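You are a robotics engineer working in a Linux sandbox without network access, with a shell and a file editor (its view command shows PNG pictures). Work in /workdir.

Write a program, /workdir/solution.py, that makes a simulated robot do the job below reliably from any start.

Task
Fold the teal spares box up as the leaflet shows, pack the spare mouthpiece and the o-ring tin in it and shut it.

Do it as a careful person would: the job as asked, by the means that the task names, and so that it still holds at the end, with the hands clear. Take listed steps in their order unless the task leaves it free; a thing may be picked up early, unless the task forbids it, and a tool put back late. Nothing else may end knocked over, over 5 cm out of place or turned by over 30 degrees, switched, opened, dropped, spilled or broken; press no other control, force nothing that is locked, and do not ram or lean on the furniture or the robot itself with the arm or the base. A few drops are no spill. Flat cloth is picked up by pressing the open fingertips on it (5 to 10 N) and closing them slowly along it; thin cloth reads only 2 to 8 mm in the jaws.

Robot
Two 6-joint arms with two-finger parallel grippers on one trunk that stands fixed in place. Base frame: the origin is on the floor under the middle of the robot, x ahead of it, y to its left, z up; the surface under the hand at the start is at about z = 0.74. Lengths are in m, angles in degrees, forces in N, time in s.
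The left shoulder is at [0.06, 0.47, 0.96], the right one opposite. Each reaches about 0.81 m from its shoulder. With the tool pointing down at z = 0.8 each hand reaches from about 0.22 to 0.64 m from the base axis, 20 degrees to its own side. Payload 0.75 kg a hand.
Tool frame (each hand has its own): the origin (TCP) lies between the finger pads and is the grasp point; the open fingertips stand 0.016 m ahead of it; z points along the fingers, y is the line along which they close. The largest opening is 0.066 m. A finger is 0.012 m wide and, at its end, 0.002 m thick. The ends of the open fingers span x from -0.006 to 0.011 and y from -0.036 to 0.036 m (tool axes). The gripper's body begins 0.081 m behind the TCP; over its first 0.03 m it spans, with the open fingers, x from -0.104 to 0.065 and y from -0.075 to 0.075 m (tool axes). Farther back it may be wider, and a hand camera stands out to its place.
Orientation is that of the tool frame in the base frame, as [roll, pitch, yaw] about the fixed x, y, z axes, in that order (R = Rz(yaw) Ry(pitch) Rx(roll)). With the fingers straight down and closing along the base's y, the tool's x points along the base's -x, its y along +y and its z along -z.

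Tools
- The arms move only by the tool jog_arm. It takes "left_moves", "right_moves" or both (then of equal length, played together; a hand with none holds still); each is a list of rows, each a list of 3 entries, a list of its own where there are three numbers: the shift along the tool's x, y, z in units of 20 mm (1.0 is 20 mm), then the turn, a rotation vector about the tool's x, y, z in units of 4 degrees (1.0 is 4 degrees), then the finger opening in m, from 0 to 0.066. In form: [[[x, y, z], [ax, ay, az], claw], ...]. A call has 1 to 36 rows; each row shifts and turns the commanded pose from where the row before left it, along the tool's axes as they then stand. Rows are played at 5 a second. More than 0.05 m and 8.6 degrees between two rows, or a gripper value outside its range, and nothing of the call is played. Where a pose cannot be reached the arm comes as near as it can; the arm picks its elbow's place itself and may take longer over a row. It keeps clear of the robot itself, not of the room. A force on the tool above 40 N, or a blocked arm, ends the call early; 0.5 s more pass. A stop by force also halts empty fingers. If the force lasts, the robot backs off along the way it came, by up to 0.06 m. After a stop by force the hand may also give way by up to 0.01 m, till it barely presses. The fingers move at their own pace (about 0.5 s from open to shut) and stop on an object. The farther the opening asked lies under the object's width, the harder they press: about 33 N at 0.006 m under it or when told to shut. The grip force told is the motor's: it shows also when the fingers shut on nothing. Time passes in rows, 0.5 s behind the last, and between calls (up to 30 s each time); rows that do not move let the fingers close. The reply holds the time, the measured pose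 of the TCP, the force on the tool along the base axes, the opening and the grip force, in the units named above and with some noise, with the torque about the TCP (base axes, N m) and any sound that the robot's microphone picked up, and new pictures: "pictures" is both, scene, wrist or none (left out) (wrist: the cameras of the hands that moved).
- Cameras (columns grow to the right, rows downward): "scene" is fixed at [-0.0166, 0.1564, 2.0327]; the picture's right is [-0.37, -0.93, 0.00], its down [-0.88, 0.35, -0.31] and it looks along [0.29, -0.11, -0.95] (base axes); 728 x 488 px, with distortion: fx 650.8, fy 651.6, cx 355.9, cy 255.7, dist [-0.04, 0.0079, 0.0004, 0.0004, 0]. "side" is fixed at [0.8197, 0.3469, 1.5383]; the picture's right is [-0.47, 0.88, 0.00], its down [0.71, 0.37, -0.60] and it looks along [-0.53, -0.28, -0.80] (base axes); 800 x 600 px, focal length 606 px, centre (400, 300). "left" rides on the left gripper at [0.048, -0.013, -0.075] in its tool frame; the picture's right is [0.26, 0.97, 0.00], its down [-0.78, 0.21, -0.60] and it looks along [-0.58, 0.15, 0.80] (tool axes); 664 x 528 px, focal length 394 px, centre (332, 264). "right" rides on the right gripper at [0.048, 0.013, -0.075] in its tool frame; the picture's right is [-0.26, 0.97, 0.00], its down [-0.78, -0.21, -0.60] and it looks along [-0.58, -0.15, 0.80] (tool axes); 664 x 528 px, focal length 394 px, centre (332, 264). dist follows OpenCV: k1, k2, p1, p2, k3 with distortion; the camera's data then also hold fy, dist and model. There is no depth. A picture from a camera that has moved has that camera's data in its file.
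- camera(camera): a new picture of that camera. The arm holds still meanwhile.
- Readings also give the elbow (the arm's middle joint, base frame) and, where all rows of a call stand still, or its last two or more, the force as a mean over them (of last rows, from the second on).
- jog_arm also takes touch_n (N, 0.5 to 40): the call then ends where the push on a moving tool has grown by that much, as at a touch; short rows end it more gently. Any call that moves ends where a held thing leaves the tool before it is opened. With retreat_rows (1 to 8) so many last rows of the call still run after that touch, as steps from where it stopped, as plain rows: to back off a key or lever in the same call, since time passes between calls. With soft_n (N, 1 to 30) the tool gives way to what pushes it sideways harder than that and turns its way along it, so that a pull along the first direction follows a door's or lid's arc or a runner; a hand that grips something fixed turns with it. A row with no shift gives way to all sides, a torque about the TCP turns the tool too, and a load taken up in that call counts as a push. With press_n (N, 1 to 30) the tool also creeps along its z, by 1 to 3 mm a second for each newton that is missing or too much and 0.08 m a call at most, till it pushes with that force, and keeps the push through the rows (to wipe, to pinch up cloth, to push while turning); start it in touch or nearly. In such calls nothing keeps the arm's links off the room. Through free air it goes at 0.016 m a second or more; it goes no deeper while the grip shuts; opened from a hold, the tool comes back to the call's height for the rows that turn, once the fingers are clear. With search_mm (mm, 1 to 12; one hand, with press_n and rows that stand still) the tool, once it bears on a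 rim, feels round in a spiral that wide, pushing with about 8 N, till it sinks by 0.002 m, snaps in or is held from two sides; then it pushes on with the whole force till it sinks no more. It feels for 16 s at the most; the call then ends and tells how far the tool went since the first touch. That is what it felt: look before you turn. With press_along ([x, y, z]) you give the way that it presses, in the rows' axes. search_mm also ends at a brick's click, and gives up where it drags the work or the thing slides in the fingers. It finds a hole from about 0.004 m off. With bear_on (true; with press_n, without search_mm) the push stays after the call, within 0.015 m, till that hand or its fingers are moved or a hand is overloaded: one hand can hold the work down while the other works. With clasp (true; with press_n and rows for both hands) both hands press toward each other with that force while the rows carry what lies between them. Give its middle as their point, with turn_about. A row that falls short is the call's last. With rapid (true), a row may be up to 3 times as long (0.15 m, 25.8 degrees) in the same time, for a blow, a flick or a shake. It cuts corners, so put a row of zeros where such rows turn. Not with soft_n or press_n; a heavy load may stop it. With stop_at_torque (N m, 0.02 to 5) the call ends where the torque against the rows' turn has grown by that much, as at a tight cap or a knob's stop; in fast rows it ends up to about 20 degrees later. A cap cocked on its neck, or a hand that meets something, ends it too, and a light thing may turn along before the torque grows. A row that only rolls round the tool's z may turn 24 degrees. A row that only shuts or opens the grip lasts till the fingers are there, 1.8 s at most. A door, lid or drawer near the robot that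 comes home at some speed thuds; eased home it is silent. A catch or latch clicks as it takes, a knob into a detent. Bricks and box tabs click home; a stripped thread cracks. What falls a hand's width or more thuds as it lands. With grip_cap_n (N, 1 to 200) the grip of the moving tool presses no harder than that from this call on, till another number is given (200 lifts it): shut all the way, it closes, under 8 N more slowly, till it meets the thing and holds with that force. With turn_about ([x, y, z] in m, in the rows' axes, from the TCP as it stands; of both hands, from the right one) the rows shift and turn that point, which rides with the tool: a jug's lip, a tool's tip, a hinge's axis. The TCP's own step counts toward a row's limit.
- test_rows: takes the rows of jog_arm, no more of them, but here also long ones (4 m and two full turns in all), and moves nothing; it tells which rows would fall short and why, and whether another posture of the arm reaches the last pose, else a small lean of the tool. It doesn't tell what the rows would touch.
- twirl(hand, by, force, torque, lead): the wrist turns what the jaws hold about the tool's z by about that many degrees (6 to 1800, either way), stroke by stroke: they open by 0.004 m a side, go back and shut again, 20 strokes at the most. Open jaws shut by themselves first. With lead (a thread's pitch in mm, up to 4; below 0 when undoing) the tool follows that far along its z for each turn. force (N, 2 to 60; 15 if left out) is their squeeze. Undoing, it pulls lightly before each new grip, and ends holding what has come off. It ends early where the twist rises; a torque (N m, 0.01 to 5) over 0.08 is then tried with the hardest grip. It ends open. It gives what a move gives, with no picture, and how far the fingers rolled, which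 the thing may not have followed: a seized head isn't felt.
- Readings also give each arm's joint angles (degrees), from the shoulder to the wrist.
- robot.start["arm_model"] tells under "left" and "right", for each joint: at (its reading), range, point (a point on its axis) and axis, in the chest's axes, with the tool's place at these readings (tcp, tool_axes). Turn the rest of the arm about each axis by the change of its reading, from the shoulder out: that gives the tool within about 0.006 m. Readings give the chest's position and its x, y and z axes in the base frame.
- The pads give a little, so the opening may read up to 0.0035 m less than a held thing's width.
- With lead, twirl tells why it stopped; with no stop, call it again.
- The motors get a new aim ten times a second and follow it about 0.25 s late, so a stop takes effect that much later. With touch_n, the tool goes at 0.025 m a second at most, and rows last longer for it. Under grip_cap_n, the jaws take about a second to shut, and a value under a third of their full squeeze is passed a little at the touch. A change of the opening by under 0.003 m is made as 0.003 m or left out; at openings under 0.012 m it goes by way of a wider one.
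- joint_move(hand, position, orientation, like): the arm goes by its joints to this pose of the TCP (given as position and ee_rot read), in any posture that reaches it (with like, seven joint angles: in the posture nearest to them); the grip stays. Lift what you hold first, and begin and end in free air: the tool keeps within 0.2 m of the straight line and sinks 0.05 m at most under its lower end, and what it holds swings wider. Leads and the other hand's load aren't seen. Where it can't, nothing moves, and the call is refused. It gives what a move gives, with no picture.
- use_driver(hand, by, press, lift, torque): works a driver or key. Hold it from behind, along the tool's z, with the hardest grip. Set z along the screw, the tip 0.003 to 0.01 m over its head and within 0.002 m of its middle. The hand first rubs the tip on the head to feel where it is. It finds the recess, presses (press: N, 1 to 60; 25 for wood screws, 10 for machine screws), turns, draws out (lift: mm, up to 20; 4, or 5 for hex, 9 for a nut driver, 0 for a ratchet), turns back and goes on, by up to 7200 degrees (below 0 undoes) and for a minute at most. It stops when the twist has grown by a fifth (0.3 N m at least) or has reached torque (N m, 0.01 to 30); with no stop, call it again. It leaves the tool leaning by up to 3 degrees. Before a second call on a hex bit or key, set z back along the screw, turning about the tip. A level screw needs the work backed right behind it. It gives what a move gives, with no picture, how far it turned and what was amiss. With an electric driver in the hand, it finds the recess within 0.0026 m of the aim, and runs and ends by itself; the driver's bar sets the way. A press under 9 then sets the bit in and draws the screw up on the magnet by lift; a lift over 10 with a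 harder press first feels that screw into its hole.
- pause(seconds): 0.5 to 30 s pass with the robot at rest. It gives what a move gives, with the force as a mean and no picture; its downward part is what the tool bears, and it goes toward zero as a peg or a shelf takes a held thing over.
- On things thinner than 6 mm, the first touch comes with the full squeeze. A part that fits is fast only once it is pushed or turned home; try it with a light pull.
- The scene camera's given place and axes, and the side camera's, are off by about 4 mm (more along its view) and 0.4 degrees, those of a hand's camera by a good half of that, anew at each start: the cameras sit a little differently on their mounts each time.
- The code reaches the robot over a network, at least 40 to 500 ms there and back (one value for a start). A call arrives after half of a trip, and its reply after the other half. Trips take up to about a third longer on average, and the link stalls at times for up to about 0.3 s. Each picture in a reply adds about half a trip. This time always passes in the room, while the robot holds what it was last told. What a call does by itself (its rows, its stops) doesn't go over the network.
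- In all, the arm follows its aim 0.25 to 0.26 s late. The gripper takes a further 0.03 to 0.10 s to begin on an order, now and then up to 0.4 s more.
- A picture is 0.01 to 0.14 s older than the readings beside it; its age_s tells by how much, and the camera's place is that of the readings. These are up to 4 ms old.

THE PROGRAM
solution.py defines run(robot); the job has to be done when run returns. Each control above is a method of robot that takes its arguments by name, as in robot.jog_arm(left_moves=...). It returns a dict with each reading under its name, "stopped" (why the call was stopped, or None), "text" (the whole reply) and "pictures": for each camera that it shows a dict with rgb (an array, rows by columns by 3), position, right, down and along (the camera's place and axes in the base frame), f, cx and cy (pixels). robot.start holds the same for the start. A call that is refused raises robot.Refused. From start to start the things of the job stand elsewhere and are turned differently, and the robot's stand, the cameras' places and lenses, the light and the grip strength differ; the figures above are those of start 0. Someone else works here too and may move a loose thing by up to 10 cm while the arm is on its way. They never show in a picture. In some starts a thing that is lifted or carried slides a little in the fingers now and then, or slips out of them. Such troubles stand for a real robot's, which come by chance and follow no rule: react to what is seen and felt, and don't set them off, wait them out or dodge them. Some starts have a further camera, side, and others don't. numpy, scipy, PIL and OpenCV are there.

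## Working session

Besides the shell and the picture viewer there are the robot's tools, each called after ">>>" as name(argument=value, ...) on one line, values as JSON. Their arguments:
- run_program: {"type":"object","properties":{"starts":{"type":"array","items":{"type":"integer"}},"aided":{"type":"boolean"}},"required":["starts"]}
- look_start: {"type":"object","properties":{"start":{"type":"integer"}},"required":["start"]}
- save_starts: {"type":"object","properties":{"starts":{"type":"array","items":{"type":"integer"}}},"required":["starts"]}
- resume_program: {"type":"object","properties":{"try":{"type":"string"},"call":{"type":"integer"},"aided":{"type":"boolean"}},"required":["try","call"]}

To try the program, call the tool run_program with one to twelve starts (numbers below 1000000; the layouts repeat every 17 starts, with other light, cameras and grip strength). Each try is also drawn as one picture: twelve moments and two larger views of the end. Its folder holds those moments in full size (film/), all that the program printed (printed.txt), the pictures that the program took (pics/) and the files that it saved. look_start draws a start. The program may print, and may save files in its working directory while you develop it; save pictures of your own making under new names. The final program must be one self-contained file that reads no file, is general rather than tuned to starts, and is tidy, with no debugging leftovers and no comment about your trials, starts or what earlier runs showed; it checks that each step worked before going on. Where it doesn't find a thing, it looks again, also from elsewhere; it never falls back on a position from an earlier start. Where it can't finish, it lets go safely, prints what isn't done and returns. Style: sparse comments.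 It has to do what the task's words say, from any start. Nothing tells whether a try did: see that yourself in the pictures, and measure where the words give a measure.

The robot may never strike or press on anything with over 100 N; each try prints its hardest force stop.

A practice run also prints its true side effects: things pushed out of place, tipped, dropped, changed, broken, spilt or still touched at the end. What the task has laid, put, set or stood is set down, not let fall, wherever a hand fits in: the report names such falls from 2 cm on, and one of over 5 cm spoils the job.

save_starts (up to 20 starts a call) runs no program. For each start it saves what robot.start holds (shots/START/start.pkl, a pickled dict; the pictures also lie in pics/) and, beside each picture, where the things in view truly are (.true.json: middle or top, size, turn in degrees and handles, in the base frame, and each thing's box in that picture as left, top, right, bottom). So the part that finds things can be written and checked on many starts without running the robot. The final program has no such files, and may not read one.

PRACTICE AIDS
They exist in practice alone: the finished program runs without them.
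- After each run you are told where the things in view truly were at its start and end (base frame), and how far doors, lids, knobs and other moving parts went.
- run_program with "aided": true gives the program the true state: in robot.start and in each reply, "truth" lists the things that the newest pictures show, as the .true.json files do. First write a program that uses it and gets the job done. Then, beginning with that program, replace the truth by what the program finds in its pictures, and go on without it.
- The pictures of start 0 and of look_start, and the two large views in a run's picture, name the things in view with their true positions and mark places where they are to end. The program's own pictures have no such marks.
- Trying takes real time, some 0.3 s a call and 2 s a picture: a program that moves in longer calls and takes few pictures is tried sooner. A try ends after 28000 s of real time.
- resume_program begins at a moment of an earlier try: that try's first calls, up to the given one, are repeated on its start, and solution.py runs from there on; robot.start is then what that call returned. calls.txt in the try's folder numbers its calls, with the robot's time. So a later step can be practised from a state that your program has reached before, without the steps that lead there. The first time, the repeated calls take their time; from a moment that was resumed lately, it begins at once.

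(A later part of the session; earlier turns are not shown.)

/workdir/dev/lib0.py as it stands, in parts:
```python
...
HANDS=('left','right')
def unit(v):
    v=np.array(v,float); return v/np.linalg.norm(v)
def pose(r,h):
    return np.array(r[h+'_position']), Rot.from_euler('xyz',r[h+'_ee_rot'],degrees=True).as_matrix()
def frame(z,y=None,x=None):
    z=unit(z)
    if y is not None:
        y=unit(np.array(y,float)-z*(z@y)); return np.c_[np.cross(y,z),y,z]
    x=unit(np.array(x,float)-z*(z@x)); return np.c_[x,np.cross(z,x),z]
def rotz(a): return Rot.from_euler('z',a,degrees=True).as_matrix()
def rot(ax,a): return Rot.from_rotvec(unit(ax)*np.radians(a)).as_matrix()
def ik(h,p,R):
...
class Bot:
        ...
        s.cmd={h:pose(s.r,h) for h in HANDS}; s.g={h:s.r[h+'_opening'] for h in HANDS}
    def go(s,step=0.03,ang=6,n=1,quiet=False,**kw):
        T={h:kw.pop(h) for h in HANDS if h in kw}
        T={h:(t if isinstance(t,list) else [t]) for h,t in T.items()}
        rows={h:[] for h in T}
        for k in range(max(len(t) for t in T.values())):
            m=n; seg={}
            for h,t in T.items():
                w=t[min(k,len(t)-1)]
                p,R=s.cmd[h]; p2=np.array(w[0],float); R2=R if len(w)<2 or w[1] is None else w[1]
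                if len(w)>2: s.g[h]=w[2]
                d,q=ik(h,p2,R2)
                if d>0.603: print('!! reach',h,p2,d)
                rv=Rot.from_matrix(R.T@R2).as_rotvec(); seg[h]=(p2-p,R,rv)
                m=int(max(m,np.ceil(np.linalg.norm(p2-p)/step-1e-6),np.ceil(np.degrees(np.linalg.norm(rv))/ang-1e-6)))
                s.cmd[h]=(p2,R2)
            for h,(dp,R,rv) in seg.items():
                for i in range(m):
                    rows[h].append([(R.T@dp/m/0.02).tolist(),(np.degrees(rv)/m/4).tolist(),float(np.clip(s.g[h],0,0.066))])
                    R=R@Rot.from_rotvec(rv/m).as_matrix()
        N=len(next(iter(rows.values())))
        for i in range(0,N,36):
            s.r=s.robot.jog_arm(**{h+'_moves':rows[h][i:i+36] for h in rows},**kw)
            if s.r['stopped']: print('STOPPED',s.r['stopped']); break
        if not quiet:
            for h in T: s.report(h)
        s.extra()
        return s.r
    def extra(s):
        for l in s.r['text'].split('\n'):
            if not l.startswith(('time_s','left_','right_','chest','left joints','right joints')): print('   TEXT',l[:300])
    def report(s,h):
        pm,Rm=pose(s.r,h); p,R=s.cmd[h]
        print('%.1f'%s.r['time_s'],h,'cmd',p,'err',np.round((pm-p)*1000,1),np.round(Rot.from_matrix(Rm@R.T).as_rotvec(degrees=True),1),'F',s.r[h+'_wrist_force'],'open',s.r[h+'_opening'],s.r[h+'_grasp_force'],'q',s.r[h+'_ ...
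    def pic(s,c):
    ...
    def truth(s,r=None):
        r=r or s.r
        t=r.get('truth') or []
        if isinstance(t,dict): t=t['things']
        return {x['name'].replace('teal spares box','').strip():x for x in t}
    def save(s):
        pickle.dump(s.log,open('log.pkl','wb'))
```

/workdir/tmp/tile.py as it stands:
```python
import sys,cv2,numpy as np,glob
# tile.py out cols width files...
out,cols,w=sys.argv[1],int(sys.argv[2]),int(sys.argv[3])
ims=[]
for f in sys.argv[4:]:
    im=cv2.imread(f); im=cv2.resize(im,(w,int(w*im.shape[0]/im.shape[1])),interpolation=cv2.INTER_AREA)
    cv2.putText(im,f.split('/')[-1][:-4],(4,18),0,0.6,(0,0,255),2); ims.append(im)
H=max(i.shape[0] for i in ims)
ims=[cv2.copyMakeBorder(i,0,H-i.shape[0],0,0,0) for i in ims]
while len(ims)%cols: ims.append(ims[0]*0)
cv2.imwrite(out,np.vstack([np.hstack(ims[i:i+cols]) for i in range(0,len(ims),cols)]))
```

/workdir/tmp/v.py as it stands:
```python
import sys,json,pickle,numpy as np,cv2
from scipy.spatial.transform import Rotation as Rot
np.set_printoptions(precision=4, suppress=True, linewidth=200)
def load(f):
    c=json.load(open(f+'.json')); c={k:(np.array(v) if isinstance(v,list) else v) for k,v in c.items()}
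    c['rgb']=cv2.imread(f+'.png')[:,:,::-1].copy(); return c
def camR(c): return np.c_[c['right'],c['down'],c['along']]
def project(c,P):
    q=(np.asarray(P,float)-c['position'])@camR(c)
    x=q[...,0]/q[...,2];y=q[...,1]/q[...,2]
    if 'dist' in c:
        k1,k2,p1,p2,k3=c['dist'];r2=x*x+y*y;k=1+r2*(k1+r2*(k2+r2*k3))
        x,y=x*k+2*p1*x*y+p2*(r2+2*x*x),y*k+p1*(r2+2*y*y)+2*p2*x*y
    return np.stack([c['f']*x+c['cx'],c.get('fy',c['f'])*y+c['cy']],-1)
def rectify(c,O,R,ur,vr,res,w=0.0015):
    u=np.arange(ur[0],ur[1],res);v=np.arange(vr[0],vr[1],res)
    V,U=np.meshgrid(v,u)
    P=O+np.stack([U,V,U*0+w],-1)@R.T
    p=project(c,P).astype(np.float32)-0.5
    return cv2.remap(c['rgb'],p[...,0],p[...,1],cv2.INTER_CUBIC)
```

```bash
cd /workdir
cat > dev/box0.py <<'E'
import cv2
from scipy.optimize import least_squares
from scipy.ndimage import map_coordinates
TABLE=0.74; CARD=0.0016
def _panels():
    P={'base':(None,(0,0),(1,0),[(-81,-59.6),(81,-59.6),(81,59.6),(-81,59.6)]),
     'front wall':('base',(0,-59.6),(-1,0),[(-79.4,-59.6),(79.4,-59.6),(79.4,-113.7),(-79.4,-113.7)]),
     'wall top':('front wall',(0,-113.7),(-1,0),[(-78.6,-113.7),(78.6,-113.7),(78.6,-118.3),(-78.6,-118.3)]),
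     'inner wall':('wall top',(0,-118.3),(-1,0),[(-78.6,-118.3),(78.6,-118.3),(75.7,-171.5),(63,-171.5),(63,-173.4),(27,-173.4),(27,-171.5),(-27,-171.5),(-27,-173.4),(-63,-173.4),(-63,-171.5),(-75.7,-171.5)]),
     'back wall':('base',(0,59.6),(1,0),[(-79.4,59.6),(79.4,59.6),(79.4,113.7),(-79.4,113.7)]),
     'lid':('back wall',(0,113.7),(1,0),[(-77.5,113.7),(77.5,113.7),(77.5,225.5),(-77.5,225.5)]),
     'lid flap':('lid',(0,225.5),(1,0),[(-73,225.5),(73,225.5),(61.4,271.7),(-61.4,271.7)])}
    for n,s in(('right',1),('left',-1)):
        m=lambda q:[(s*u,v) for u,v in q]
        P[n+' side']=('base',(81*s,0),(0,-s),m([(81,-58),(135,-58),(135,58),(81,58)]))
        P[n+' front ear']=(n+' side',(0,-57.2),(-1,0),m([(82.5,-57.2),(133.5,-57.2),(133.5,-97.5),(123.5,-117.8),(82.5,-117.8)]))
        P[n+' back ear']=(n+' side',(0,57.2),(1,0),m([(82.5,57.2),(133.5,57.2),(133.5,95.4),(123.5,115.4),(82.5,115.4)]))
        P[n+' lid wing']=('lid',(77.5*s,0),(0,-s),m([(77.5,118),(87.9,120.2),(100.4,130),(112.9,147.3),(124.3,169.4),(124.3,202),(77.5,220.7)]))
    return {n:(p,np.r_[c,0]/1000,np.r_[a,0.],np.c_[np.array(o,float)/1000,np.zeros(len(o))]) for n,(p,c,a,o) in P.items()}
PANELS=_panels()
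def frames(st):
    F={}
    for n,(par,c,a,o) in PANELS.items():
        if par is None: F[n]=(rotz(st['yaw']),np.array([st['x'],st['y'],TABLE+CARD/2])); continue
        R,t=F[par];Q=Rot.from_rotvec(a*np.radians(st.get(n,0))).as_matrix()
        F[n]=(R@Q,t+R@(c-Q@c))
    return F
def camR(c): return np.c_[c['right'],c['down'],c['along']]
def project(c,P):
    q=(np.asarray(P,float)-c['position'])@camR(c)
    z=np.maximum(q[...,2],1e-3);x=q[...,0]/z;y=q[...,1]/z
    if 'dist' in c:
        k1,k2,p1,p2,k3=c['dist'];r2=x*x+y*y;k=1+r2*(k1+r2*(k2+r2*k3))
        x,y=x*k+2*p1*x*y+p2*(r2+2*x*x),y*k+p1*(r2+2*y*y)+2*p2*x*y
    return np.stack([c['f']*x+c['cx'],c.get('fy',c['f'])*y+c['cy']],-1)
def moved(c,x,about):
    c=dict(c);Q=Rot.from_rotvec(x[3:]).as_matrix()
    c['position']=about+Q@(c['position']-about)+x[:3]
    for k in('right','down','along'): c[k]=Q@c[k]
    return c
def samples(st,step=0.004):
    F=frames(st);A=[];D=[]
    for n,(par,c,a,o) in PANELS.items():
        R,t=F[n]
        for p,q in zip(o,np.roll(o,-1,0)):
            L=np.linalg.norm(q-p);k=int(L/step)
            if k<2: continue
            A.append((p+np.outer((np.arange(k)+.5)/k,q-p))@R.T+t);D.append(np.tile(R@(q-p)/L,(k,1)))
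    return np.vstack(A),np.vstack(D)
def mask(c,st):
    m=np.zeros(c['rgb'].shape[:2],np.uint8);F=frames(st)
    for n,(par,_,a,o) in PANELS.items():
        P=o@F[n][0].T+F[n][1]
        P=np.vstack([p+np.outer(np.arange(12)/12,q-p) for p,q in zip(P,np.roll(P,-1,0))])
        P=P[(P-c['position'])@c['along']>0.01]
        if len(P)>2: cv2.fillPoly(m,[np.round((project(c,P)-.5)*16).astype(np.int32)],1,shift=4)
    return m
def hand_error(c,tcp,st,x0=None):
    f=c['rgb'].astype(np.float32);R_=f[...,0];G=(f[...,1]+f[...,2])/2
    T=(G-R_)/(G+20);Lm=f.max(2);thr=0.25*np.median(Lm[T>0.25])+10
    P,D=samples(st);P=P+[0,0,0.0004];x=np.zeros(6) if x0 is None else x0.copy();H,W=T.shape
    for rad in((45,30,20,12,8,5,3) if x0 is None else (20,12,8,5,3)):
        cc=moved(c,x,tcp);m=mask(cc,st).astype(np.float32)
        p=project(cc,P);d=project(cc,P+D*1e-4)-p;N=np.c_[d[:,1],-d[:,0]]/np.linalg.norm(d,axis=1)[:,None]
        at=lambda I,q:map_coordinates(I,[q[...,1]-.5,q[...,0]-.5],order=1,cval=np.nan)
        w=max(4,rad/2)
        a=np.mean([at(m,p+N*k) for k in(3,w,w+4)],0);b=np.mean([at(m,p-N*k) for k in(3,w,w+4)],0)
        ok=(abs(a-b)>0.95)&((P-cc['position'])@cc['along']>0.02);N=N*np.sign(b-a)[:,None]
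        k=np.arange(-rad-3,rad+3.1,.5);q=p[ok,None]+k[None,:,None]*N[ok,None]
        t=at(T,q);l=at(Lm,q);g=np.nan_to_num(t[:,:-12]-t[:,12:]);g[(l[:,12:]<thr*1.8)|(t[:,12:]>0.15)|(l[:,:-12]<thr)]=0
        i=g.argmax(1);good=g.max(1)>0.2
        r=at(R_,q);J=i[:,None]+np.arange(13);r=np.take_along_axis(r,J,1);wt=np.clip(np.diff(r,axis=1),0,None)**2
        e=(wt*(k[J[:,:-1]]+.25)).sum(1)/(wt.sum(1)+1e-9)
        Pg=P[ok][good];Ng=N[ok][good];tg=p[ok][good]+Ng*e[good,None]
        res=lambda x:np.r_[((project(moved(c,x,tcp),Pg)-tg)*Ng).sum(1),x/[.008,.008,.008,.07,.07,.07]*(max(1,rad/4))]
        s=least_squares(res,x,loss='soft_l1',f_scale=max(.4,rad/8),x_scale=[.01]*3+[.05]*3);x=s.x
    cov=np.linalg.inv(s.jac.T@s.jac)
    return x,len(Pg),np.median(abs(s.fun[:-6])) if len(Pg) else 9,np.sqrt(np.diag(cov))
def draw(c,st,col=(255,0,0)):
    im=c['rgb'].copy();P,D=samples(st,0.002);P=P[(P-c['position'])@c['along']>0.02]
    for p in project(c,P):
        if abs(p).max()<2000: cv2.circle(im,tuple(np.round((p-.5)*16).astype(int)),10,col,-1,cv2.LINE_AA,4)
    return im
def true_state(T,st=None):
    st=dict(st or {})
    for n,t in T.items():
        if n in PANELS: st[n]=t['now']
    if '' in T:
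        A=[];B=[];s0=dict(st,x=0,y=0,yaw=0);F=frames(s0)
        PIV={'front wall':(0,-59.6),'back wall':(0,59.6),'left side':(-81,0),'right side':(81,0),'lid':(0,113.7),'lid flap':(0,225.5),'wall top':(0,-113.7),'inner wall':(0,-118.3),'left lid wing':(-77.5,170.1),'right lid wing':(77.5,170.1)}
        for n,q in PIV.items():
            if n in T: A.append(F[n][0]@np.r_[q,0]/1000+F[n][1]);B.append(T[n]['pivot'])
        A.append([0,0,0]);B.append(T['']['centre']);A=np.array(A)[:,:2];B=np.array(B)[:,:2]
        A0=A-A.mean(0);B0=B-B.mean(0);y0=np.radians(T['']['yaw'])
        a=np.arctan2((A0[:,0]*B0[:,1]-A0[:,1]*B0[:,0]).sum()+1e-3*np.sin(y0),(A0*B0).sum()+1e-3*np.cos(y0))
        st['yaw']=np.degrees(a);st['x'],st['y']=B.mean(0)-rotz(st['yaw'])[:2,:2]@A.mean(0);st['tilt']=T[''].get('tilt',0);st['z']=T['']['centre'][2]
    return st
SHORT={'left side':'LS','right side':'RS','left front ear':'LF','right front ear':'RF','left back ear':'LB','right back ear':'RB','front wall':'FW','wall top':'WT','inner wall':'IW','back wall':'BW','lid':'LID','left lid wing':'LW','right lid wing':'RW','lid flap':'FL'}
def show(st):
    return '[%.1f %.1f yaw %.1f z%.0f t%s] '%(st['x']*1000,st['y']*1000,st['yaw'],st.get('z',0)*1000,st.get('tilt',0))+' '.join('%s %.0f'%(s,st[n]) for n,s in SHORT.items() if abs(st.get(n,0))>0.5)
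class Dev(Bot):
    def __init__(s,robot):
        super().__init__(robot); s.st=true_state(s.truth()); s.err={h:np.zeros(6) for h in HANDS}; s.seen=set()
    def W(s,u,v,w=0): return np.array([s.st['x'],s.st['y'],TABLE])+rotz(s.st['yaw'])@np.array([u,v,w])/1000
    def V(s,u,v,w): return rotz(s.st['yaw'])@unit([u,v,w])
    def state(s,cam='side',tag=''):
        r=s.robot.camera(camera=cam); s.st=true_state(s.truth(r),s.st); print('  ##',tag,show(s.st)); return r
    def cal(s,h):
        r=s.robot.camera(camera=h); s.st=true_state(s.truth(r),s.st); c=r['pictures'][h]; p,R=pose(s.r,h)
        x,n,e,sd=hand_error(c,p,s.st,s.err[h] if h in s.seen else None); s.err[h]=x; s.seen.add(h)
        print('  cal',h,np.round(x[:3]*1000,1),np.round(np.degrees(x[3:]),2),n,'%.2f'%e,'sd',np.round(sd[:3]*1000,1),show(s.st))
        s.log.append(dict(h=h,x=x,n=n,e=e,sd=sd,r={k:v for k,v in s.r.items() if k not in('pictures','truth')},cmd=s.cmd[h],st=dict(s.st)))
        return moved(c,x,p)
    def tip(s,h,P,R,g,side=0):
        # command that puts the given fingertip (side -1, 0, +1 along tool y) at P with true orientation R
        x=s.err[h];p=P-R@np.array([0.0042,side*g/2,0.016])
        return p-x[:3],Rot.from_rotvec(-x[3:]).as_matrix()@R,g
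    def where(s,h,side=0):
        p,R=pose(s.r,h);x=s.err[h];R=Rot.from_rotvec(x[3:]).as_matrix()@R
        P=p+x[:3]+R@np.array([0.0042,side*s.r[h+'_opening']/2,0.016])
        return np.round(rotz(s.st['yaw']).T@(P-s.W(0,0,0))*1000,1)
E
cat > dev/e2.py <<'E'
def run(robot):
    b=Dev(robot); print(show(b.st))
    b.state('scene')
    # left holds the base
    RL=frame(b.V(0,-1,-1.3),x=b.V(0,-1,0))
    RL=frame(b.V(0.3,-1,-1.3),y=b.V(-1,0,0))
    print(RL, ik('left',b.W(0,20,40),RL))
    b.go(left=b.tip('left',b.W(0,40,70),RL,0.066)); b.cal('left')
    b.go(left=b.tip('left',b.W(0,40,20),RL,0.066)); b.cal('left')
    for w in (5,0,-4,-8):
        b.go(left=b.tip('left',b.W(0,40,w),RL,0.066),n=2); print(b.where('left',1),b.where('left',-1))
    # right scoops the inner wall end
    a=np.radians(40)
    RR=frame(b.V(0,np.cos(a),-np.sin(a)),y=b.V(0,0,1))
    print(RR, ik('right',b.W(0,-180,40),RR))
    b.go(right=b.tip('right',b.W(-10,-185,70),RR,0.066,-1)); b.cal('right')
    b.go(right=b.tip('right',b.W(-10,-185,25),RR,0.066,-1)); b.cal('right')
    for w in (5,0,-4):
        b.go(right=b.tip('right',b.W(-10,-185,w),RR,0.066,-1),n=2); print(b.where('right',-1))
    b.cal('right')
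    for v in (-175,-170,-165,-160,-155,-150):
        b.go(right=b.tip('right',b.W(-10,v,-4),RR,0.066,-1),n=2); print(b.where('right',-1)); b.state('right')
    b.state('side')
    b.save()
E
cat dev/lib0.py dev/box0.py dev/e2.py > solution.py; python3 - <<'E'
exec(open('/workdir/solution.py').read())
class R: start=dict(pickle.load(open('/workdir/shots/0/start.pkl','rb')),truth=json.load(open('/workdir/shots/0/pics/000_scene.true.json'))['things'])
b=Dev(R);print(show(b.st))
for h in HANDS:
    t=time.time();print(hand_error(R.start['pictures'][h],pose(R.start,h)[0],b.st),time.time()-t)
for y in (-1,1):
    RL=frame(b.V(0.3,-1,-1.3),y=b.V(y,0,0));print(RL[:,0], ik('left',b.W(0,40,20),RL))
    a=np.radians(40);RR=frame(b.V(0,np.cos(a),-np.sin(a)),y=b.V(0,0,y));print(RR[:,0],ik('right',b.W(0,-180,40),RR))
E
```

```text
[359.1 -30.6 yaw -12.3 z741 t0] 
(array([ 0.0028,  0.0067, -0.0032,  0.0195,  0.0434,  0.0229]), 85, np.float64(0.07257806526115505), array([0.0038, 0.0027, 0.0014, 0.0091, 0.0153, 0.0051])) 0.07555603981018066
(array([ 0.0026, -0.0005, -0.0015, -0.0576, -0.0081,  0.0655]), 52, np.float64(0.0804769614461138), array([0.0075, 0.0067, 0.004 , 0.0249, 0.0301, 0.0059])) 0.06211042404174805
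[-0.169  -0.7744  0.6097] (np.float64(0.4519122370940405), array([ 48.4954,  43.0534,  94.84  , -68.0405,  24.0432, -70.1137]))
[ 0.977  -0.2132  0.    ] (np.float64(0.26019091020559537), array([ 26.5815,  26.7455, 140.4488, 118.7096,  42.8271, 104.7006]))
[ 0.169   0.7744 -0.6097] (np.float64(0.4519122370940405), array([ 48.4954,  43.0534,  94.84  , -68.0405,  24.0432, 109.8863]))
[-0.977   0.2132  0.    ] (np.float64(0.26019091020559537), array([ 26.5815,  26.7455, 140.4488, 118.7096,  42.8271, -75.2994]))
```

```bash
cd /workdir; sed -i 's/RL=frame(b.V(0.3,-1,-1.3),y=b.V(-1,0,0))/RL=frame(b.V(0,-1,-1.3),y=b.V(-1,0,0))/' dev/e2.py; sed -i 's/^    print(RL, ik.*$//; s/^    print(RR, ik.*$//' dev/e2.py; cat dev/lib0.py dev/box0.py dev/e2.py > solution.py
```

```text
(no output)
```

>>> run_program(starts=[0], aided=true)

```text
start 0: the program ran to its end; ended at 23 s after 30 calls; force stops 1, the hardest at 43 N; side effects: parcel is still touched; parcel inner is still touched; picture: runs/004_start0/film.png
truly, at the start (base frame, m): teal spares box middle [0.359, -0.031, 0.741], turned -12.0 degrees; spare mouthpiece middle [0.379, 0.291, 0.749], turned 10.0 degrees; teal spares box inside top [0.359, -0.029, 0.742], turned -12.0 degrees; o-ring tin middle [0.393, -0.251, 0.748], turned -88.0 degrees; teal spares box lid middle [0.395, 0.135, 0.741], turned to -0.0 degrees (shut 90.0, open 0.0); teal spares box lid flap middle [0.412, 0.212, 0.741], turned to -0.0 degrees (shut 90.0, open 0.0); teal spares box left lid wing middle [0.301, 0.159, 0.741], turned to 0.0 degrees (shut 90.0, open 0.0); teal spares box back wall middle [0.378, 0.054, 0.741], turned to -0.0 degrees (shut 90.0, open 0.0); teal spares box right lid wing middle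 [0.491, 0.118, 0.741], turned to 0.0 degrees (shut 90.0, open 0.0); teal spares box inner wall middle [0.328, -0.172, 0.741], turned to -0.0 degrees (shut 90.0, open 0.0); teal spares box wall top middle [0.334, -0.144, 0.741], turned to -0.0 degrees (shut 90.0, open 0.0); teal spares box left back ear middle [0.272, 0.076, 0.741], turned to 0.0 degrees (shut 90.0, open 0.0); teal spares box front wall middle [0.341, -0.115, 0.741], turned to -0.0 degrees (shut 90.0, open 0.0); teal spares box right front ear middle [0.446, -0.138, 0.741], turned to -0.0 degrees (shut 90.0, open 0.0); teal spares box right back ear middle [0.483, 0.031, 0.741], turned to 0.0 degrees (shut 90.0, open 0.0); teal spares box left front ear middle [0.235, -0.092, 0.741], turned to -0.0 degrees (shut 90.0, open 0.0)
truly, at the end (base frame, m): teal spares box middle [0.37, -0.029, 0.741], turned -13.0 degrees; spare mouthpiece middle [0.379, 0.291, 0.749], turned 10.0 degrees; teal spares box inside top [0.37, -0.027, 0.742], turned -13.0 degrees; o-ring tin middle [0.393, -0.251, 0.748], turned -88.0 degrees; teal spares box back wall middle [0.389, 0.056, 0.741], turned to 0.1 degrees (shut 90.0, open 0.0); teal spares box inner wall middle [0.338, -0.17, 0.741], turned to -0.0 degrees (shut 90.0, open 0.0); teal spares box wall top middle [0.345, -0.142, 0.741], turned to 0.0 degrees (shut 90.0, open 0.0); teal spares box front wall middle [0.351, -0.113, 0.741], turned to 0.0 degrees (shut 90.0, open 0.0); teal spares box right back ear middle [0.494, 0.032, 0.741], turned to 0.1 degrees (shut 90.0, open 0.0); teal spares box left back ear middle [0.284, 0.079, 0.741], turned to 0.1 degrees (shut 90.0, open 0.0); teal spares box lid middle [0.408, 0.137, 0.741], turned to -0.1 degrees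 (shut 90.0, open 0.0); teal spares box right side middle [0.476, -0.052, 0.741], turned to 0.1 degrees (shut 90.0, open 0.0); teal spares box left side middle [0.265, -0.005, 0.741], turned to 0.0 degrees (shut 90.0, open 0.0); teal spares box left front ear middle [0.246, -0.089, 0.741], turned to -0.0 degrees (shut 90.0, open 0.0); teal spares box right front ear middle [0.456, -0.137, 0.741], turned to -0.0 degrees (shut 90.0, open 0.0); teal spares box right lid wing middle [0.503, 0.119, 0.741], turned to 0.0 degrees (shut 90.0, open 0.0)
truly, parts that move: teal spares box lid turns from 90 (shut) to 0 (open) degrees: -0 at the start, -0.1 to -0 on the way, -0.1 at the end; teal spares box lid flap turns from 90 (shut) to 0 (open) degrees: -0 at the start, -0 to -0 on the way, -0 at the end; teal spares box left lid wing turns from 90 (shut) to 0 (open) degrees: 0 at the start, 0 to 0 on the way, 0 at the end; teal spares box back wall turns from 90 (shut) to 0 (open) degrees: -0 at the start, -0 to 0.1 on the way, 0.1 at the end; teal spares box right lid wing turns from 90 (shut) to 0 (open) degrees: 0 at the start, 0 to 0 on the way, 0 at the end; teal spares box inner wall turns from 90 (shut) to 0 (open) degrees: -0 at the start, -0 to -0 on the way, -0 at the end; teal spares box wall top turns from 90 (shut) to 0 (open) degrees: -0 at the start, -0 to -0 on the way, 0 at the end; teal spares box left back ear turns from 90 (shut) to 0 (open) degrees: 0 at the start, 0 to 0.1 on the way, 0.1 at the end
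.38 -2.69  4.96] 143 0.13 sd [0.7 0.2 0.7] [361.8 -34.8 yaw -12.5 z741 t0] 
14.0 right cmd [ 0.3223 -0.215   0.7833] err [-2.   2.8  2.8] [0.1 0.1 0.1] F [-1.1, -0.1, 2.5] open 0.0659 0.1 q [26.5, 24.8, 0.0, 142.2, 121.0, 42.0, -71.7]
[ -12.6 -182.7    7.8]
15.0 right cmd [ 0.3223 -0.215   0.7783] err [-0.9  2.8  3.5] [0.1 0.1 0. ] F [-0.7, -0.8, 1.7] open 0.0659 0.0 q [26.5, 25.9, 0.0, 141.9, 122.0, 42.5, -72.8]
[ -11.5 -182.4    3.5]
16.0 right cmd [ 0.3223 -0.215   0.7743] err [-1.   3.3  3.5] [0.1 0.1 0.1] F [-2.0, -0.7, 2.0] open 0.0659 0.1 q [26.5, 26.9, 0.0, 141.6, 122.5, 42.9, -73.6]
[ -11.7 -181.9   -0.5]
  cal right [-4.5  9.6 -1.7] [-0.16 -2.61  4.93] 135 0.15 sd [0.8 0.2 0.6] [361.8 -35.1 yaw -12.4 z741 t0] 
17.1 right cmd [ 0.3248 -0.2056  0.7733] err [0.4 0.4 4. ] [ 0.4 -0.3 -0. ] F [-1.1, -0.6, 2.3] open 0.0659 0.0 q [27.5, 27.4, 0.0, 140.5, 123.5, 42.6, -73.7]
[  -9.6 -174.2   -0.1]
  ##  [361.8 -35.2 yaw -12.5 z741 t0] 
18.2 right cmd [ 0.3258 -0.2008  0.7733] err [1.  0.3 3.3] [ 0.3 -0.3 -0. ] F [-2.4, -1.4, 1.4] open 0.0659 0.0 q [28.3, 27.7, 0.0, 139.8, 124.0, 42.0, -73.2]
[  -9.  -169.2   -0.7]
  ##  [361.8 -35.2 yaw -12.5 z741 t0] 
19.3 right cmd [ 0.3269 -0.1959  0.7733] err [ 0.9 -3.7  2.9] [ 0.2  0.1 -0.5] F [-5.2, -9.6, 10.3] open 0.0659 0.2 q [28.5, 27.7, 0.0, 139.5, 124.1, 41.6, -72.4]
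[  -8.4 -168.2   -1.1]
  ##  [362.8 -34.7 yaw -12.4 z741 t0] 
20.4 right cmd [ 0.329  -0.1905  0.7733] err [ 1.7 -6.5  2.8] [-0.   0.2 -0.8] F [-7.0, -12.0, 11.4] open 0.0659 0.2 q [28.9, 27.8, 0.0, 138.8, 124.3, 40.9, -71.8]
[  -7.2 -165.9   -1.2]
  ##  [365.8 -32.2 yaw -12.5 z741 t0] 
21.5 right cmd [ 0.333  -0.1831  0.7733] err [  0.2 -12.4   2.5] [-0.2  0.7 -1.3] F [-15.1, -23.5, 24.4] open 0.0655 0.0 q [29.1, 27.9, 0.0, 138.1, 123.8, 40.3, -70.3]
[  -7.7 -167.    -1.2]
  ##  [367.9 -30.4 yaw -12.5 z741 t0] 
STOPPED stopped in row 2 (right hand): the force on the tool passed its limit at 43 N (the readings are from after the stop); the commanded pose is now the measured one
22.6 right cmd [ 0.336  -0.1764  0.7733] err [ -0.8 -17.1   2.8] [-0.   0.8 -1.5] F [0.6, 0.7, 1.9] open 0.0659 0.0 q [29.2, 28.0, 0.0, 137.6, 123.8, 40.0, -69.8]
   TEXT stops so far: 1, the hardest at 43 N
   TEXT stopped in row 2 (right hand): the force on the tool passed its limit at 43 N (the readings are from after the stop); the commanded pose is now the measured one
[  -7.8 -166.8   -1.1]
  ##  [370.0 -28.5 yaw -12.7 z741 t0] 
  ##  [370.0 -28.6 yaw -12.7 z741 t0]
```

```bash
cd /workdir; cat $(ls -d runs/* | tail -1)/printed.txt | cut -c1-200
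```

```text
[359.1 -30.6 yaw -12.3 z741 t0] 
  ##  [359.1 -30.6 yaw -12.3 z741 t0] 
3.7 left cmd [0.3704 0.0213 0.8201] err [5.2 0.3 5.8] [-0.3 -1.1 -0.4] F [0.8, -0.6, 1.1] open 0.0659 0.1 q [44.1, 37.7, 0.0, 88.5, 49.1, 42.8, 87.0]
  cal left [ 1.4  1.6 -2.4] [ 0.48  3.24 -0.44] 52 0.18 sd [2.3 3.3 6.2] [359.0 -30.6 yaw -12.4 z741 t0] 
4.9 left cmd [0.3689 0.0196 0.7725] err [ 5.2 -1.2  7.6] [-0.3 -0.4  0.1] F [1.1, -0.8, 1.7] open 0.0659 0.0 q [45.1, 42.3, 0.0, 90.5, 56.1, 35.4, 78.2]
  cal left [ 0.6 -0.1  0.6] [-0.01  2.2  -0.47] 6 0.03 sd [3.5 6.3 7.3] [359.0 -30.6 yaw -12.4 z741 t0] 
6.1 left cmd [0.3698 0.0213 0.7546] err [-0.4  0.1  3. ] [-0.1 -0.1  0.1] F [-2.3, 2.4, 1.0] open 0.0659 0.0 q [45.1, 44.9, 0.0, 90.5, 58.1, 35.0, 76.2]
[-33.3  39.9   8. ] [32.6 40.1  8.1]
7.1 left cmd [0.3698 0.0213 0.7496] err [-0.1 -0.6  5.1] [-0.2 -0.3  0.1] F [-2.4, 2.9, 5.1] open 0.0659 0.2 q [45.1, 45.4, 0.0, 90.4, 58.8, 34.8, 75.4]
[-32.8  39.2   5. ] [33.1 39.4  5.4]
8.1 left cmd [0.3698 0.0213 0.7456] err [ 1.3 -2.4  8.8] [-0.7 -0.4  0. ] F [-3.3, 4.7, 8.2] open 0.0659 0.1 q [45.1, 45.7, 0.0, 90.0, 59.5, 34.7, 74.6]
[-31.   37.7   4.7] [34.9 37.9  5.3]
9.1 left cmd [0.3698 0.0213 0.7416] err [ 2.  -3.8 12.3] [-0.9 -0.5 -0.1] F [-4.5, 5.1, 9.8] open 0.0659 0.0 q [45.1, 45.9, 0.0, 89.7, 59.9, 34.7, 74.2]
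[-30.   36.5   4.1] [35.9 36.6  4.9]
11.6 right cmd [ 0.3156 -0.2013  0.8456] err [1.5 4.5 6. ] [ 0.1 -0.7  0.6] F [0.1, 0.1, 1.7] open 0.0659 0.1 q [28.8, 10.7, 0.0, 141.2, 104.1, 36.7, -54.5]
  cal right [-4.6  8.1 -3.4] [-0.69 -2.61  5.1 ] 137 0.13 sd [0.9 0.2 1.4] [361.7 -34.8 yaw -12.4 z741 t0] 
12.8 right cmd [ 0.3227 -0.2135  0.804 ] err [2.4 4.2 6. ] [ 0.4 -1.   0.2] F [0.9, 0.2, 1.4] open 0.0659 0.0 q [26.5, 19.8, 0.0, 142.3, 117.4, 40.4, -66.9]
  cal right [-4.1  9.6 -2.8] [-0.38 -2.69  4.96] 143 0.13 sd [0.7 0.2 0.7] [361.8 -34.8 yaw -12.5 z741 t0] 
14.0 right cmd [ 0.3223 -0.215   0.7833] err [-2.   2.8  2.8] [0.1 0.1 0.1] F [-1.1, -0.1, 2.5] open 0.0659 0.1 q [26.5, 24.8, 0.0, 142.2, 121.0, 42.0, -71.7]
[ -12.6 -182.7    7.8]
15.0 right cmd [ 0.3223 -0.215   0.7783] err [-0.9  2.8  3.5] [0.1 0.1 0. ] F [-0.7, -0.8, 1.7] open 0.0659 0.0 q [26.5, 25.9, 0.0, 141.9, 122.0, 42.5, -72.8]
[ -11.5 -182.4    3.5]
16.0 right cmd [ 0.3223 -0.215   0.7743] err [-1.   3.3  3.5] [0.1 0.1 0.1] F [-2.0, -0.7, 2.0] open 0.0659 0.1 q [26.5, 26.9, 0.0, 141.6, 122.5, 42.9, -73.6]
[ -11.7 -181.9   -0.5]
  cal right [-4.5  9.6 -1.7] [-0.16 -2.61  4.93] 135 0.15 sd [0.8 0.2 0.6] [361.8 -35.1 yaw -12.4 z741 t0] 
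17.1 right cmd [ 0.3248 -0.2056  0.7733] err [0.4 0.4 4. ] [ 0.4 -0.3 -0. ] F [-1.1, -0.6, 2.3] open 0.0659 0.0 q [27.5, 27.4, 0.0, 140.5, 123.5, 42.6, -73.7]
[  -9.6 -174.2   -0.1]
  ##  [361.8 -35.2 yaw -12.5 z741 t0] 
18.2 right cmd [ 0.3258 -0.2008  0.7733] err [1.  0.3 3.3] [ 0.3 -0.3 -0. ] F [-2.4, -1.4, 1.4] open 0.0659 0.0 q [28.3, 27.7, 0.0, 139.8, 124.0, 42.0, -73.2]
[  -9.  -169.2   -0.7]
  ##  [361.8 -35.2 yaw -12.5 z741 t0] 
19.3 right cmd [ 0.3269 -0.1959  0.7733] err [ 0.9 -3.7  2.9] [ 0.2  0.1 -0.5] F [-5.2, -9.6, 10.3] open 0.0659 0.2 q [28.5, 27.7, 0.0, 139.5, 124.1, 41.6, -72.4]
[  -8.4 -168.2   -1.1]
  ##  [362.8 -34.7 yaw -12.4 z741 t0] 
20.4 right cmd [ 0.329  -0.1905  0.7733] err [ 1.7 -6.5  2.8] [-0.   0.2 -0.8] F [-7.0, -12.0, 11.4] open 0.0659 0.2 q [28.9, 27.8, 0.0, 138.8, 124.3, 40.9, -71.8]
[  -7.2 -165.9   -1.2]
  ##  [365.8 -32.2 yaw -12.5 z741 t0] 
21.5 right cmd [ 0.333  -0.1831  0.7733] err [  0.2 -12.4   2.5] [-0.2  0.7 -1.3] F [-15.1, -23.5, 24.4] open 0.0655 0.0 q [29.1, 27.9, 0.0, 138.1, 123.8, 40.3, -70.3]
[  -7.7 -167.    -1.2]
  ##  [367.9 -30.4 yaw -12.5 z741 t0] 
STOPPED stopped in row 2 (right hand): the force on the tool passed its limit at 43 N (the readings are from after the stop); the commanded pose is now the measured one
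22.6 right cmd [ 0.336  -0.1764  0.7733] err [ -0.8 -17.1   2.8] [-0.   0.8 -1.5] F [0.6, 0.7, 1.9] open 0.0659 0.0 q [29.2, 28.0, 0.0, 137.6, 123.8, 40.0, -69.8]
   TEXT stops so far: 1, the hardest at 43 N
   TEXT stopped in row 2 (right hand): the force on the tool passed its limit at 43 N (the readings are from after the stop); the commanded pose is now the measured one
[  -7.8 -166.8   -1.1]
  ##  [370.0 -28.5 yaw -12.7 z741 t0] 
  ##  [370.0 -28.6 yaw -12.7 z741 t0] 
```

```bash
cd /workdir
python3 - <<'E'
s=open('/workdir/dev/lib0.py').read()
s=s.replace("""'F',s.r[h+'_wrist_force'],'open',s.r[h+'_opening'],s.r[h+'_grasp_force'],'q',s.r[h+'_joint angles'])""","""'F',s.r[h+'_wrist_force'],'o',s.r[h+'_opening'],s.r[h+'_grasp_force'])""")
s=s.replace("def go(s,step=0.03,ang=6,n=1,quiet=False,**kw):","def go(s,step=0.03,ang=6,n=1,quiet=True,**kw):")
s=s.replace("if s.r['stopped']: print('STOPPED',s.r['stopped']); break","""if s.r['stopped']:
                print('STOPPED',s.r['stopped'][:100])
                for h in T: s.cmd[h]=pose(s.r,h)
                break""")
s=s.replace("'right joints')): print","'right joints','stop')): print")
open('/workdir/dev/lib0.py','w').write(s)
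s=open('/workdir/dev/box0.py').read()
s+='''    def tell(s,h,side=0,cam=None,tag=''):
        if cam:
            r=s.robot.camera(camera=cam); s.st=true_state(s.truth(r),s.st)
        F=rotz(s.st['yaw']).T@np.array(s.r[h+'_wrist_force'])
        print(tag,h[0],s.where(h,side),'F',np.round(F).astype(int),'o%.1f'%(s.r[h+'_opening']*1000),show(s.st) if cam else '')
'''
open('/workdir/dev/box0.py','w').write(s)
E
cat > dev/e3.py <<'E'
def run(robot):
    b=Dev(robot)
    b.state('scene')
    RL=frame(b.V(0,-1,-1.6),y=b.V(-1,0,0))
    b.go(left=b.tip('left',b.W(0,40,70),RL,0.066)); b.cal('left')
    b.go(left=[b.tip('left',b.W(0,30,w),RL,0.066) for w in (20,5,-4,-12)],n=2)
    for pitch,u in((30,-10),(45,0),(65,10)):
        a=np.radians(pitch)
        RR=frame(b.V(0,np.cos(a),-np.sin(a)),y=b.V(0,0,1))
        b.go(right=b.tip('right',b.W(u,-185,40),RR,0.066,-1)); b.cal('right')
        b.go(right=[b.tip('right',b.W(u,-180,w),RR,0.066,-1) for w in (10,-5)],n=2); b.cal('right'); b.tell('right',-1)
        for v,w in((-170,-5),(-164,-5),(-164,0),(-164,4),(-164,8),(-162,14),(-158,24)):
            b.go(right=b.tip('right',b.W(u,v,w),RR,0.066,-1),n=2); b.tell('right',-1,'right',(v,w))
        b.go(right=b.tip('right',b.W(u,-200,30),RR,0.066,-1),n=2); b.tell('right',-1,'side')
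    b.save()
E
cat dev/lib0.py dev/box0.py dev/e3.py > solution.py
```

```text
(no output)
```

>>> run_program(starts=[0], aided=true)

```text
start 0: the program ran to its end; ended at 43 s after 64 calls; force stops 0; side effects: parcel is still touched; picture: runs/005_start0/film.png
truly, at the start (base frame, m): teal spares box middle [0.359, -0.031, 0.741], turned -12.0 degrees; spare mouthpiece middle [0.379, 0.291, 0.749], turned 10.0 degrees; teal spares box inside top [0.359, -0.029, 0.742], turned -12.0 degrees; o-ring tin middle [0.393, -0.251, 0.748], turned -88.0 degrees; teal spares box lid middle [0.395, 0.135, 0.741], turned to -0.0 degrees (shut 90.0, open 0.0); teal spares box lid flap middle [0.412, 0.212, 0.741], turned to -0.0 degrees (shut 90.0, open 0.0); teal spares box left lid wing middle [0.301, 0.159, 0.741], turned to 0.0 degrees (shut 90.0, open 0.0); teal spares box back wall middle [0.378, 0.054, 0.741], turned to -0.0 degrees (shut 90.0, open 0.0); teal spares box right lid wing middle [0.491, 0.118, 0.741], turned to 0.0 degrees (shut 90.0, open 0.0); teal spares box inner wall middle [0.328, -0.172, 0.741], turned to -0.0 degrees (shut 90.0, open 0.0); teal spares box wall top middle [0.334, -0.144, 0.741], turned to -0.0 degrees (shut 90.0, open 0.0); teal spares box left back ear middle [0.272, 0.076, 0.741], turned to 0.0 degrees (shut 90.0, open 0.0); teal spares box front wall middle [0.341, -0.115, 0.741], turned to -0.0 degrees (shut 90.0, open 0.0); teal spares box right front ear middle [0.446, -0.138, 0.741], turned to -0.0 degrees (shut 90.0, open 0.0); teal spares box right back ear middle [0.483, 0.031, 0.741], turned to 0.0 degrees (shut 90.0, open 0.0); teal spares box left front ear middle [0.235, -0.092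, 0.741], turned to -0.0 degrees (shut 90.0, open 0.0)
truly, at the end (base frame, m): teal spares box middle [0.366, -0.04, 0.741], turned -12.0 degrees; spare mouthpiece middle [0.379, 0.291, 0.749], turned 10.0 degrees; teal spares box inside top [0.366, -0.038, 0.742], turned -12.0 degrees; o-ring tin middle [0.393, -0.251, 0.748], turned -88.0 degrees; teal spares box back wall middle [0.384, 0.045, 0.741], turned to 0.1 degrees (shut 90.0, open 0.0); teal spares box inner wall middle [0.335, -0.181, 0.742], turned to 0.7 degrees (shut 90.0, open 0.0); teal spares box wall top middle [0.341, -0.153, 0.741], turned to 0.9 degrees (shut 90.0, open 0.0); teal spares box front wall middle [0.347, -0.124, 0.741], turned to 0.4 degrees (shut 90.0, open 0.0); teal spares box right back ear middle [0.489, 0.022, 0.741], turned to 0.1 degrees (shut 90.0, open 0.0); teal spares box left back ear middle [0.278, 0.067, 0.741], turned to 0.1 degrees (shut 90.0, open 0.0); teal spares box right side middle [0.471, -0.062, 0.741], turned to 0.1 degrees (shut 90.0, open 0.0); teal spares box left side middle [0.26, -0.017, 0.741], turned to 0.1 degrees (shut 90.0, open 0.0); teal spares box lid middle [0.401, 0.126, 0.741], turned to -0.1 degrees (shut 90.0, open 0.0); teal spares box right front ear middle [0.453, -0.147, 0.741], turned to -0.0 degrees (shut 90.0, open 0.0); teal spares box right lid wing middle [0.497, 0.109, 0.741], turned to 0.0 degrees (shut 90.0, open 0.0); teal spares box left front ear middle [0.242, -0.102, 0.741], turned to -0.0 degrees (shut 90.0, open 0.0)
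truly, parts that move: teal spares box lid turns from 90 (shut) to 0 (open) degrees: -0 at the start, -0.1 to -0 on the way, -0.1 at the end; teal spares box lid flap turns from 90 (shut) to 0 (open) degrees: -0 at the start, -0 to -0 on the way, -0 at the end; teal spares box left lid wing turns from 90 (shut) to 0 (open) degrees: 0 at the start, 0 to 0.1 on the way, 0.1 at the end; teal spares box back wall turns from 90 (shut) to 0 (open) degrees: -0 at the start, -0 to 0.1 on the way, 0.1 at the end; teal spares box right lid wing turns from 90 (shut) to 0 (open) degrees: 0 at the start, 0 to 0 on the way, 0 at the end; teal spares box inner wall turns from 90 (shut) to 0 (open) degrees: -0 at the start, -0.2 to 10.3 on the way, 0.7 at the end; teal spares box wall top turns from 90 (shut) to 0 (open) degrees: -0 at the start, -0.1 to 9.6 on the way, 0.9 at the end; teal spares box left back ear turns from 90 (shut) to 0 (open) degrees: 0 at the start, 0 to 0.1 on the way, 0.1 at the end
0.7] F [ 0 -7  2] o65.9 [364.3 -39.0 yaw -12.2 z741 t0] 
(-164, 4) r [  -5.6 -168.8    0.5] F [ 1 -4 -3] o65.9 [364.3 -39.0 yaw -12.2 z741 t0] 
(-164, 8) r [  -5.7 -168.6    2. ] F [ 0 -7 -5] o65.9 [364.3 -39.0 yaw -12.2 z741 t0] WT 1 IW 1
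(-162, 14) r [  -6.1 -167.7    8.8] F [ 0 -8 -4] o65.9 [364.7 -39.0 yaw -12.1 z741 t0] WT 4 IW 5
(-158, 24) r [  -5.9 -164.8   18.6] F [ 1 -8 -2] o65.9 [364.7 -39.1 yaw -12.1 z741 t0] WT 10 IW 10
 r [  -9.1 -196.3   29.3] F [ 1  1 -3] o65.9 [364.8 -39.0 yaw -12.1 z741 t0] 
  cal right [-4.4  8.4 -3. ] [-0.51 -2.22  5.27] 131 0.13 sd [0.7 0.2 0.8] [364.8 -39.0 yaw -12.1 z741 t0] 
  cal right [-4.   9.4 -2.4] [-0.3  -2.4   5.24] 117 0.16 sd [0.7 0.2 0.6] [364.8 -39.2 yaw -12.1 z741 t0] 
 r [   0.2 -178.    -0.8] F [-2 -1  2] o65.9 
(-170, -5) r [   1.5 -169.5   -1.5] F [-2 -3  4] o65.9 [364.8 -39.2 yaw -12.1 z741 t0] 
(-164, -5) r [   5.2 -169.3   -1.8] F [ -2 -11   9] o65.9 [365.0 -39.0 yaw -12.2 z741 t0] 
(-164, 0) r [   3.6 -169.3   -1.3] F [-1 -5  3] o65.9 [365.1 -39.0 yaw -12.2 z741 t0] 
(-164, 4) r [   1.8 -169.    -0.6] F [ 1 -4 -3] o65.9 [365.1 -39.0 yaw -12.2 z741 t0] 
(-164, 8) r [   1.7 -168.5    2.9] F [ 1 -3 -4] o65.9 [365.1 -39.0 yaw -12.2 z741 t0] FW 1 WT 1 IW 1
(-162, 14) r [   1.9 -168.3    7.6] F [ 2 -4 -3] o65.9 [365.1 -39.0 yaw -12.2 z741 t0] FW 2 WT 2 IW 2
(-158, 24) r [   1.9 -166.2   18.2] F [ 0 -4 -3] o65.9 [365.1 -39.1 yaw -12.2 z741 t0] FW 4 WT 5 IW 5
 r [   0.6 -197.3   28. ] F [ 2  1 -3] o65.9 [365.1 -39.2 yaw -12.2 z741 t0] 
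  cal right [-3.3  2.8 -5.2] [-1.36 -0.84  5.64] 66 0.12 sd [0.9 0.9 1.5] [365.2 -39.2 yaw -12.1 z741 t0] 
  cal right [-4.4  5.  -3.9] [-0.92 -0.79  5.83] 65 0.13 sd [0.7 0.3 1. ] [365.3 -39.1 yaw -12.2 z741 t0] 
 r [  10.3 -177.3   -0.1] F [-1 -1  2] o65.9 
(-170, -5) r [   9.7 -176.4   -1.4] F [ -7 -13  15] o65.9 [365.3 -39.3 yaw -12.2 z741 t0] 
(-164, -5) r [  10.  -174.5   -1.6] F [-10 -19  21] o65.9 [365.5 -39.5 yaw -12.0 z741 t0] 
(-164, 0) r [  11.2 -170.3   -1.2] F [-2 -6  1] o65.9 [365.5 -39.3 yaw -12.0 z741 t0] 
(-164, 4) r [  11.3 -169.9   -0.6] F [-1 -3 -2] o65.9 [365.5 -39.5 yaw -12.0 z741 t0] 
(-164, 8) r [  10.6 -169.5    2. ] F [ 1  0 -3] o65.9 [365.5 -39.6 yaw -12.0 z741 t0] FW 2
(-162, 14) r [   8.  -166.3    8.1] F [ 0  0 -3] o65.9 [365.5 -39.7 yaw -12.1 z741 t0] WT 1 IW 1
(-158, 24) r [   8.2 -162.5   16.9] F [ 0  0 -4] o65.9 [365.6 -39.8 yaw -12.1 z741 t0] WT 1 IW 1
 r [   8.5 -198.    26.4] F [ 3  2 -1] o65.9 [365.6 -39.8 yaw -12.1 z741 t0] WT 1 IW 1
```

```bash
cd /workdir
cat > dev/e4.py <<'E'
def run(robot):
    b=Dev(robot)
    b.state('scene')
    RL=frame(b.V(0,-1,-1.1),y=b.V(-1,0,0))
    b.go(left=b.tip('left',b.W(0,40,70),RL,0.066)); b.cal('left')
    b.go(left=[b.tip('left',b.W(-20,40,w),RL,0.066) for w in (20,5,-4,-12)],n=2)
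    b.state('scene')
    RR=rot(b.V(0,1,0),10)@frame(b.V(0,1,-1.2),y=b.V(-1,0,0))
    print(RR,ik('right',b.W(140,-30,0),RR))
    S=-1
    b.go(right=b.tip('right',b.W(145,-60,60),RR,0.066,S)); b.cal('right')
    b.go(right=[b.tip('right',b.W(141,-25,w),RR,0.066,S) for w in (15,0)],n=2); b.cal('right'); b.tell('right',S)
    def arc(a,r): return (81+r*np.cos(np.radians(a)),r*np.sin(np.radians(a)))
    for u,w in((134,0),(129,0),(129,6),(128,14),(126,22),arc(40,47),arc(60,45)):
        b.go(right=b.tip('right',b.W(u,-25,w),RR,0.066,S),n=2); b.tell('right',S,'side',(round(u),round(w)))
    for a in (90,110,130,150):
        b.go(right=[b.tip('right',b.W(arc(k,45)[0],-25,arc(k,45)[1]),RR,0.066,S) for k in range(60,a+1,10)]); b.tell('right',S,'side',a)
        b.go(right=[b.tip('right',b.W(arc(k,45)[0],-25,arc(k,45)[1]),RR,0.066,S) for k in range(a,29,-10)]); b.tell('right',S,'side','back')
    b.robot.pause(seconds=20); b.state('side')
    b.save()
E
cat dev/lib0.py dev/box0.py dev/e4.py > solution.py
```

```text
(no output)
```

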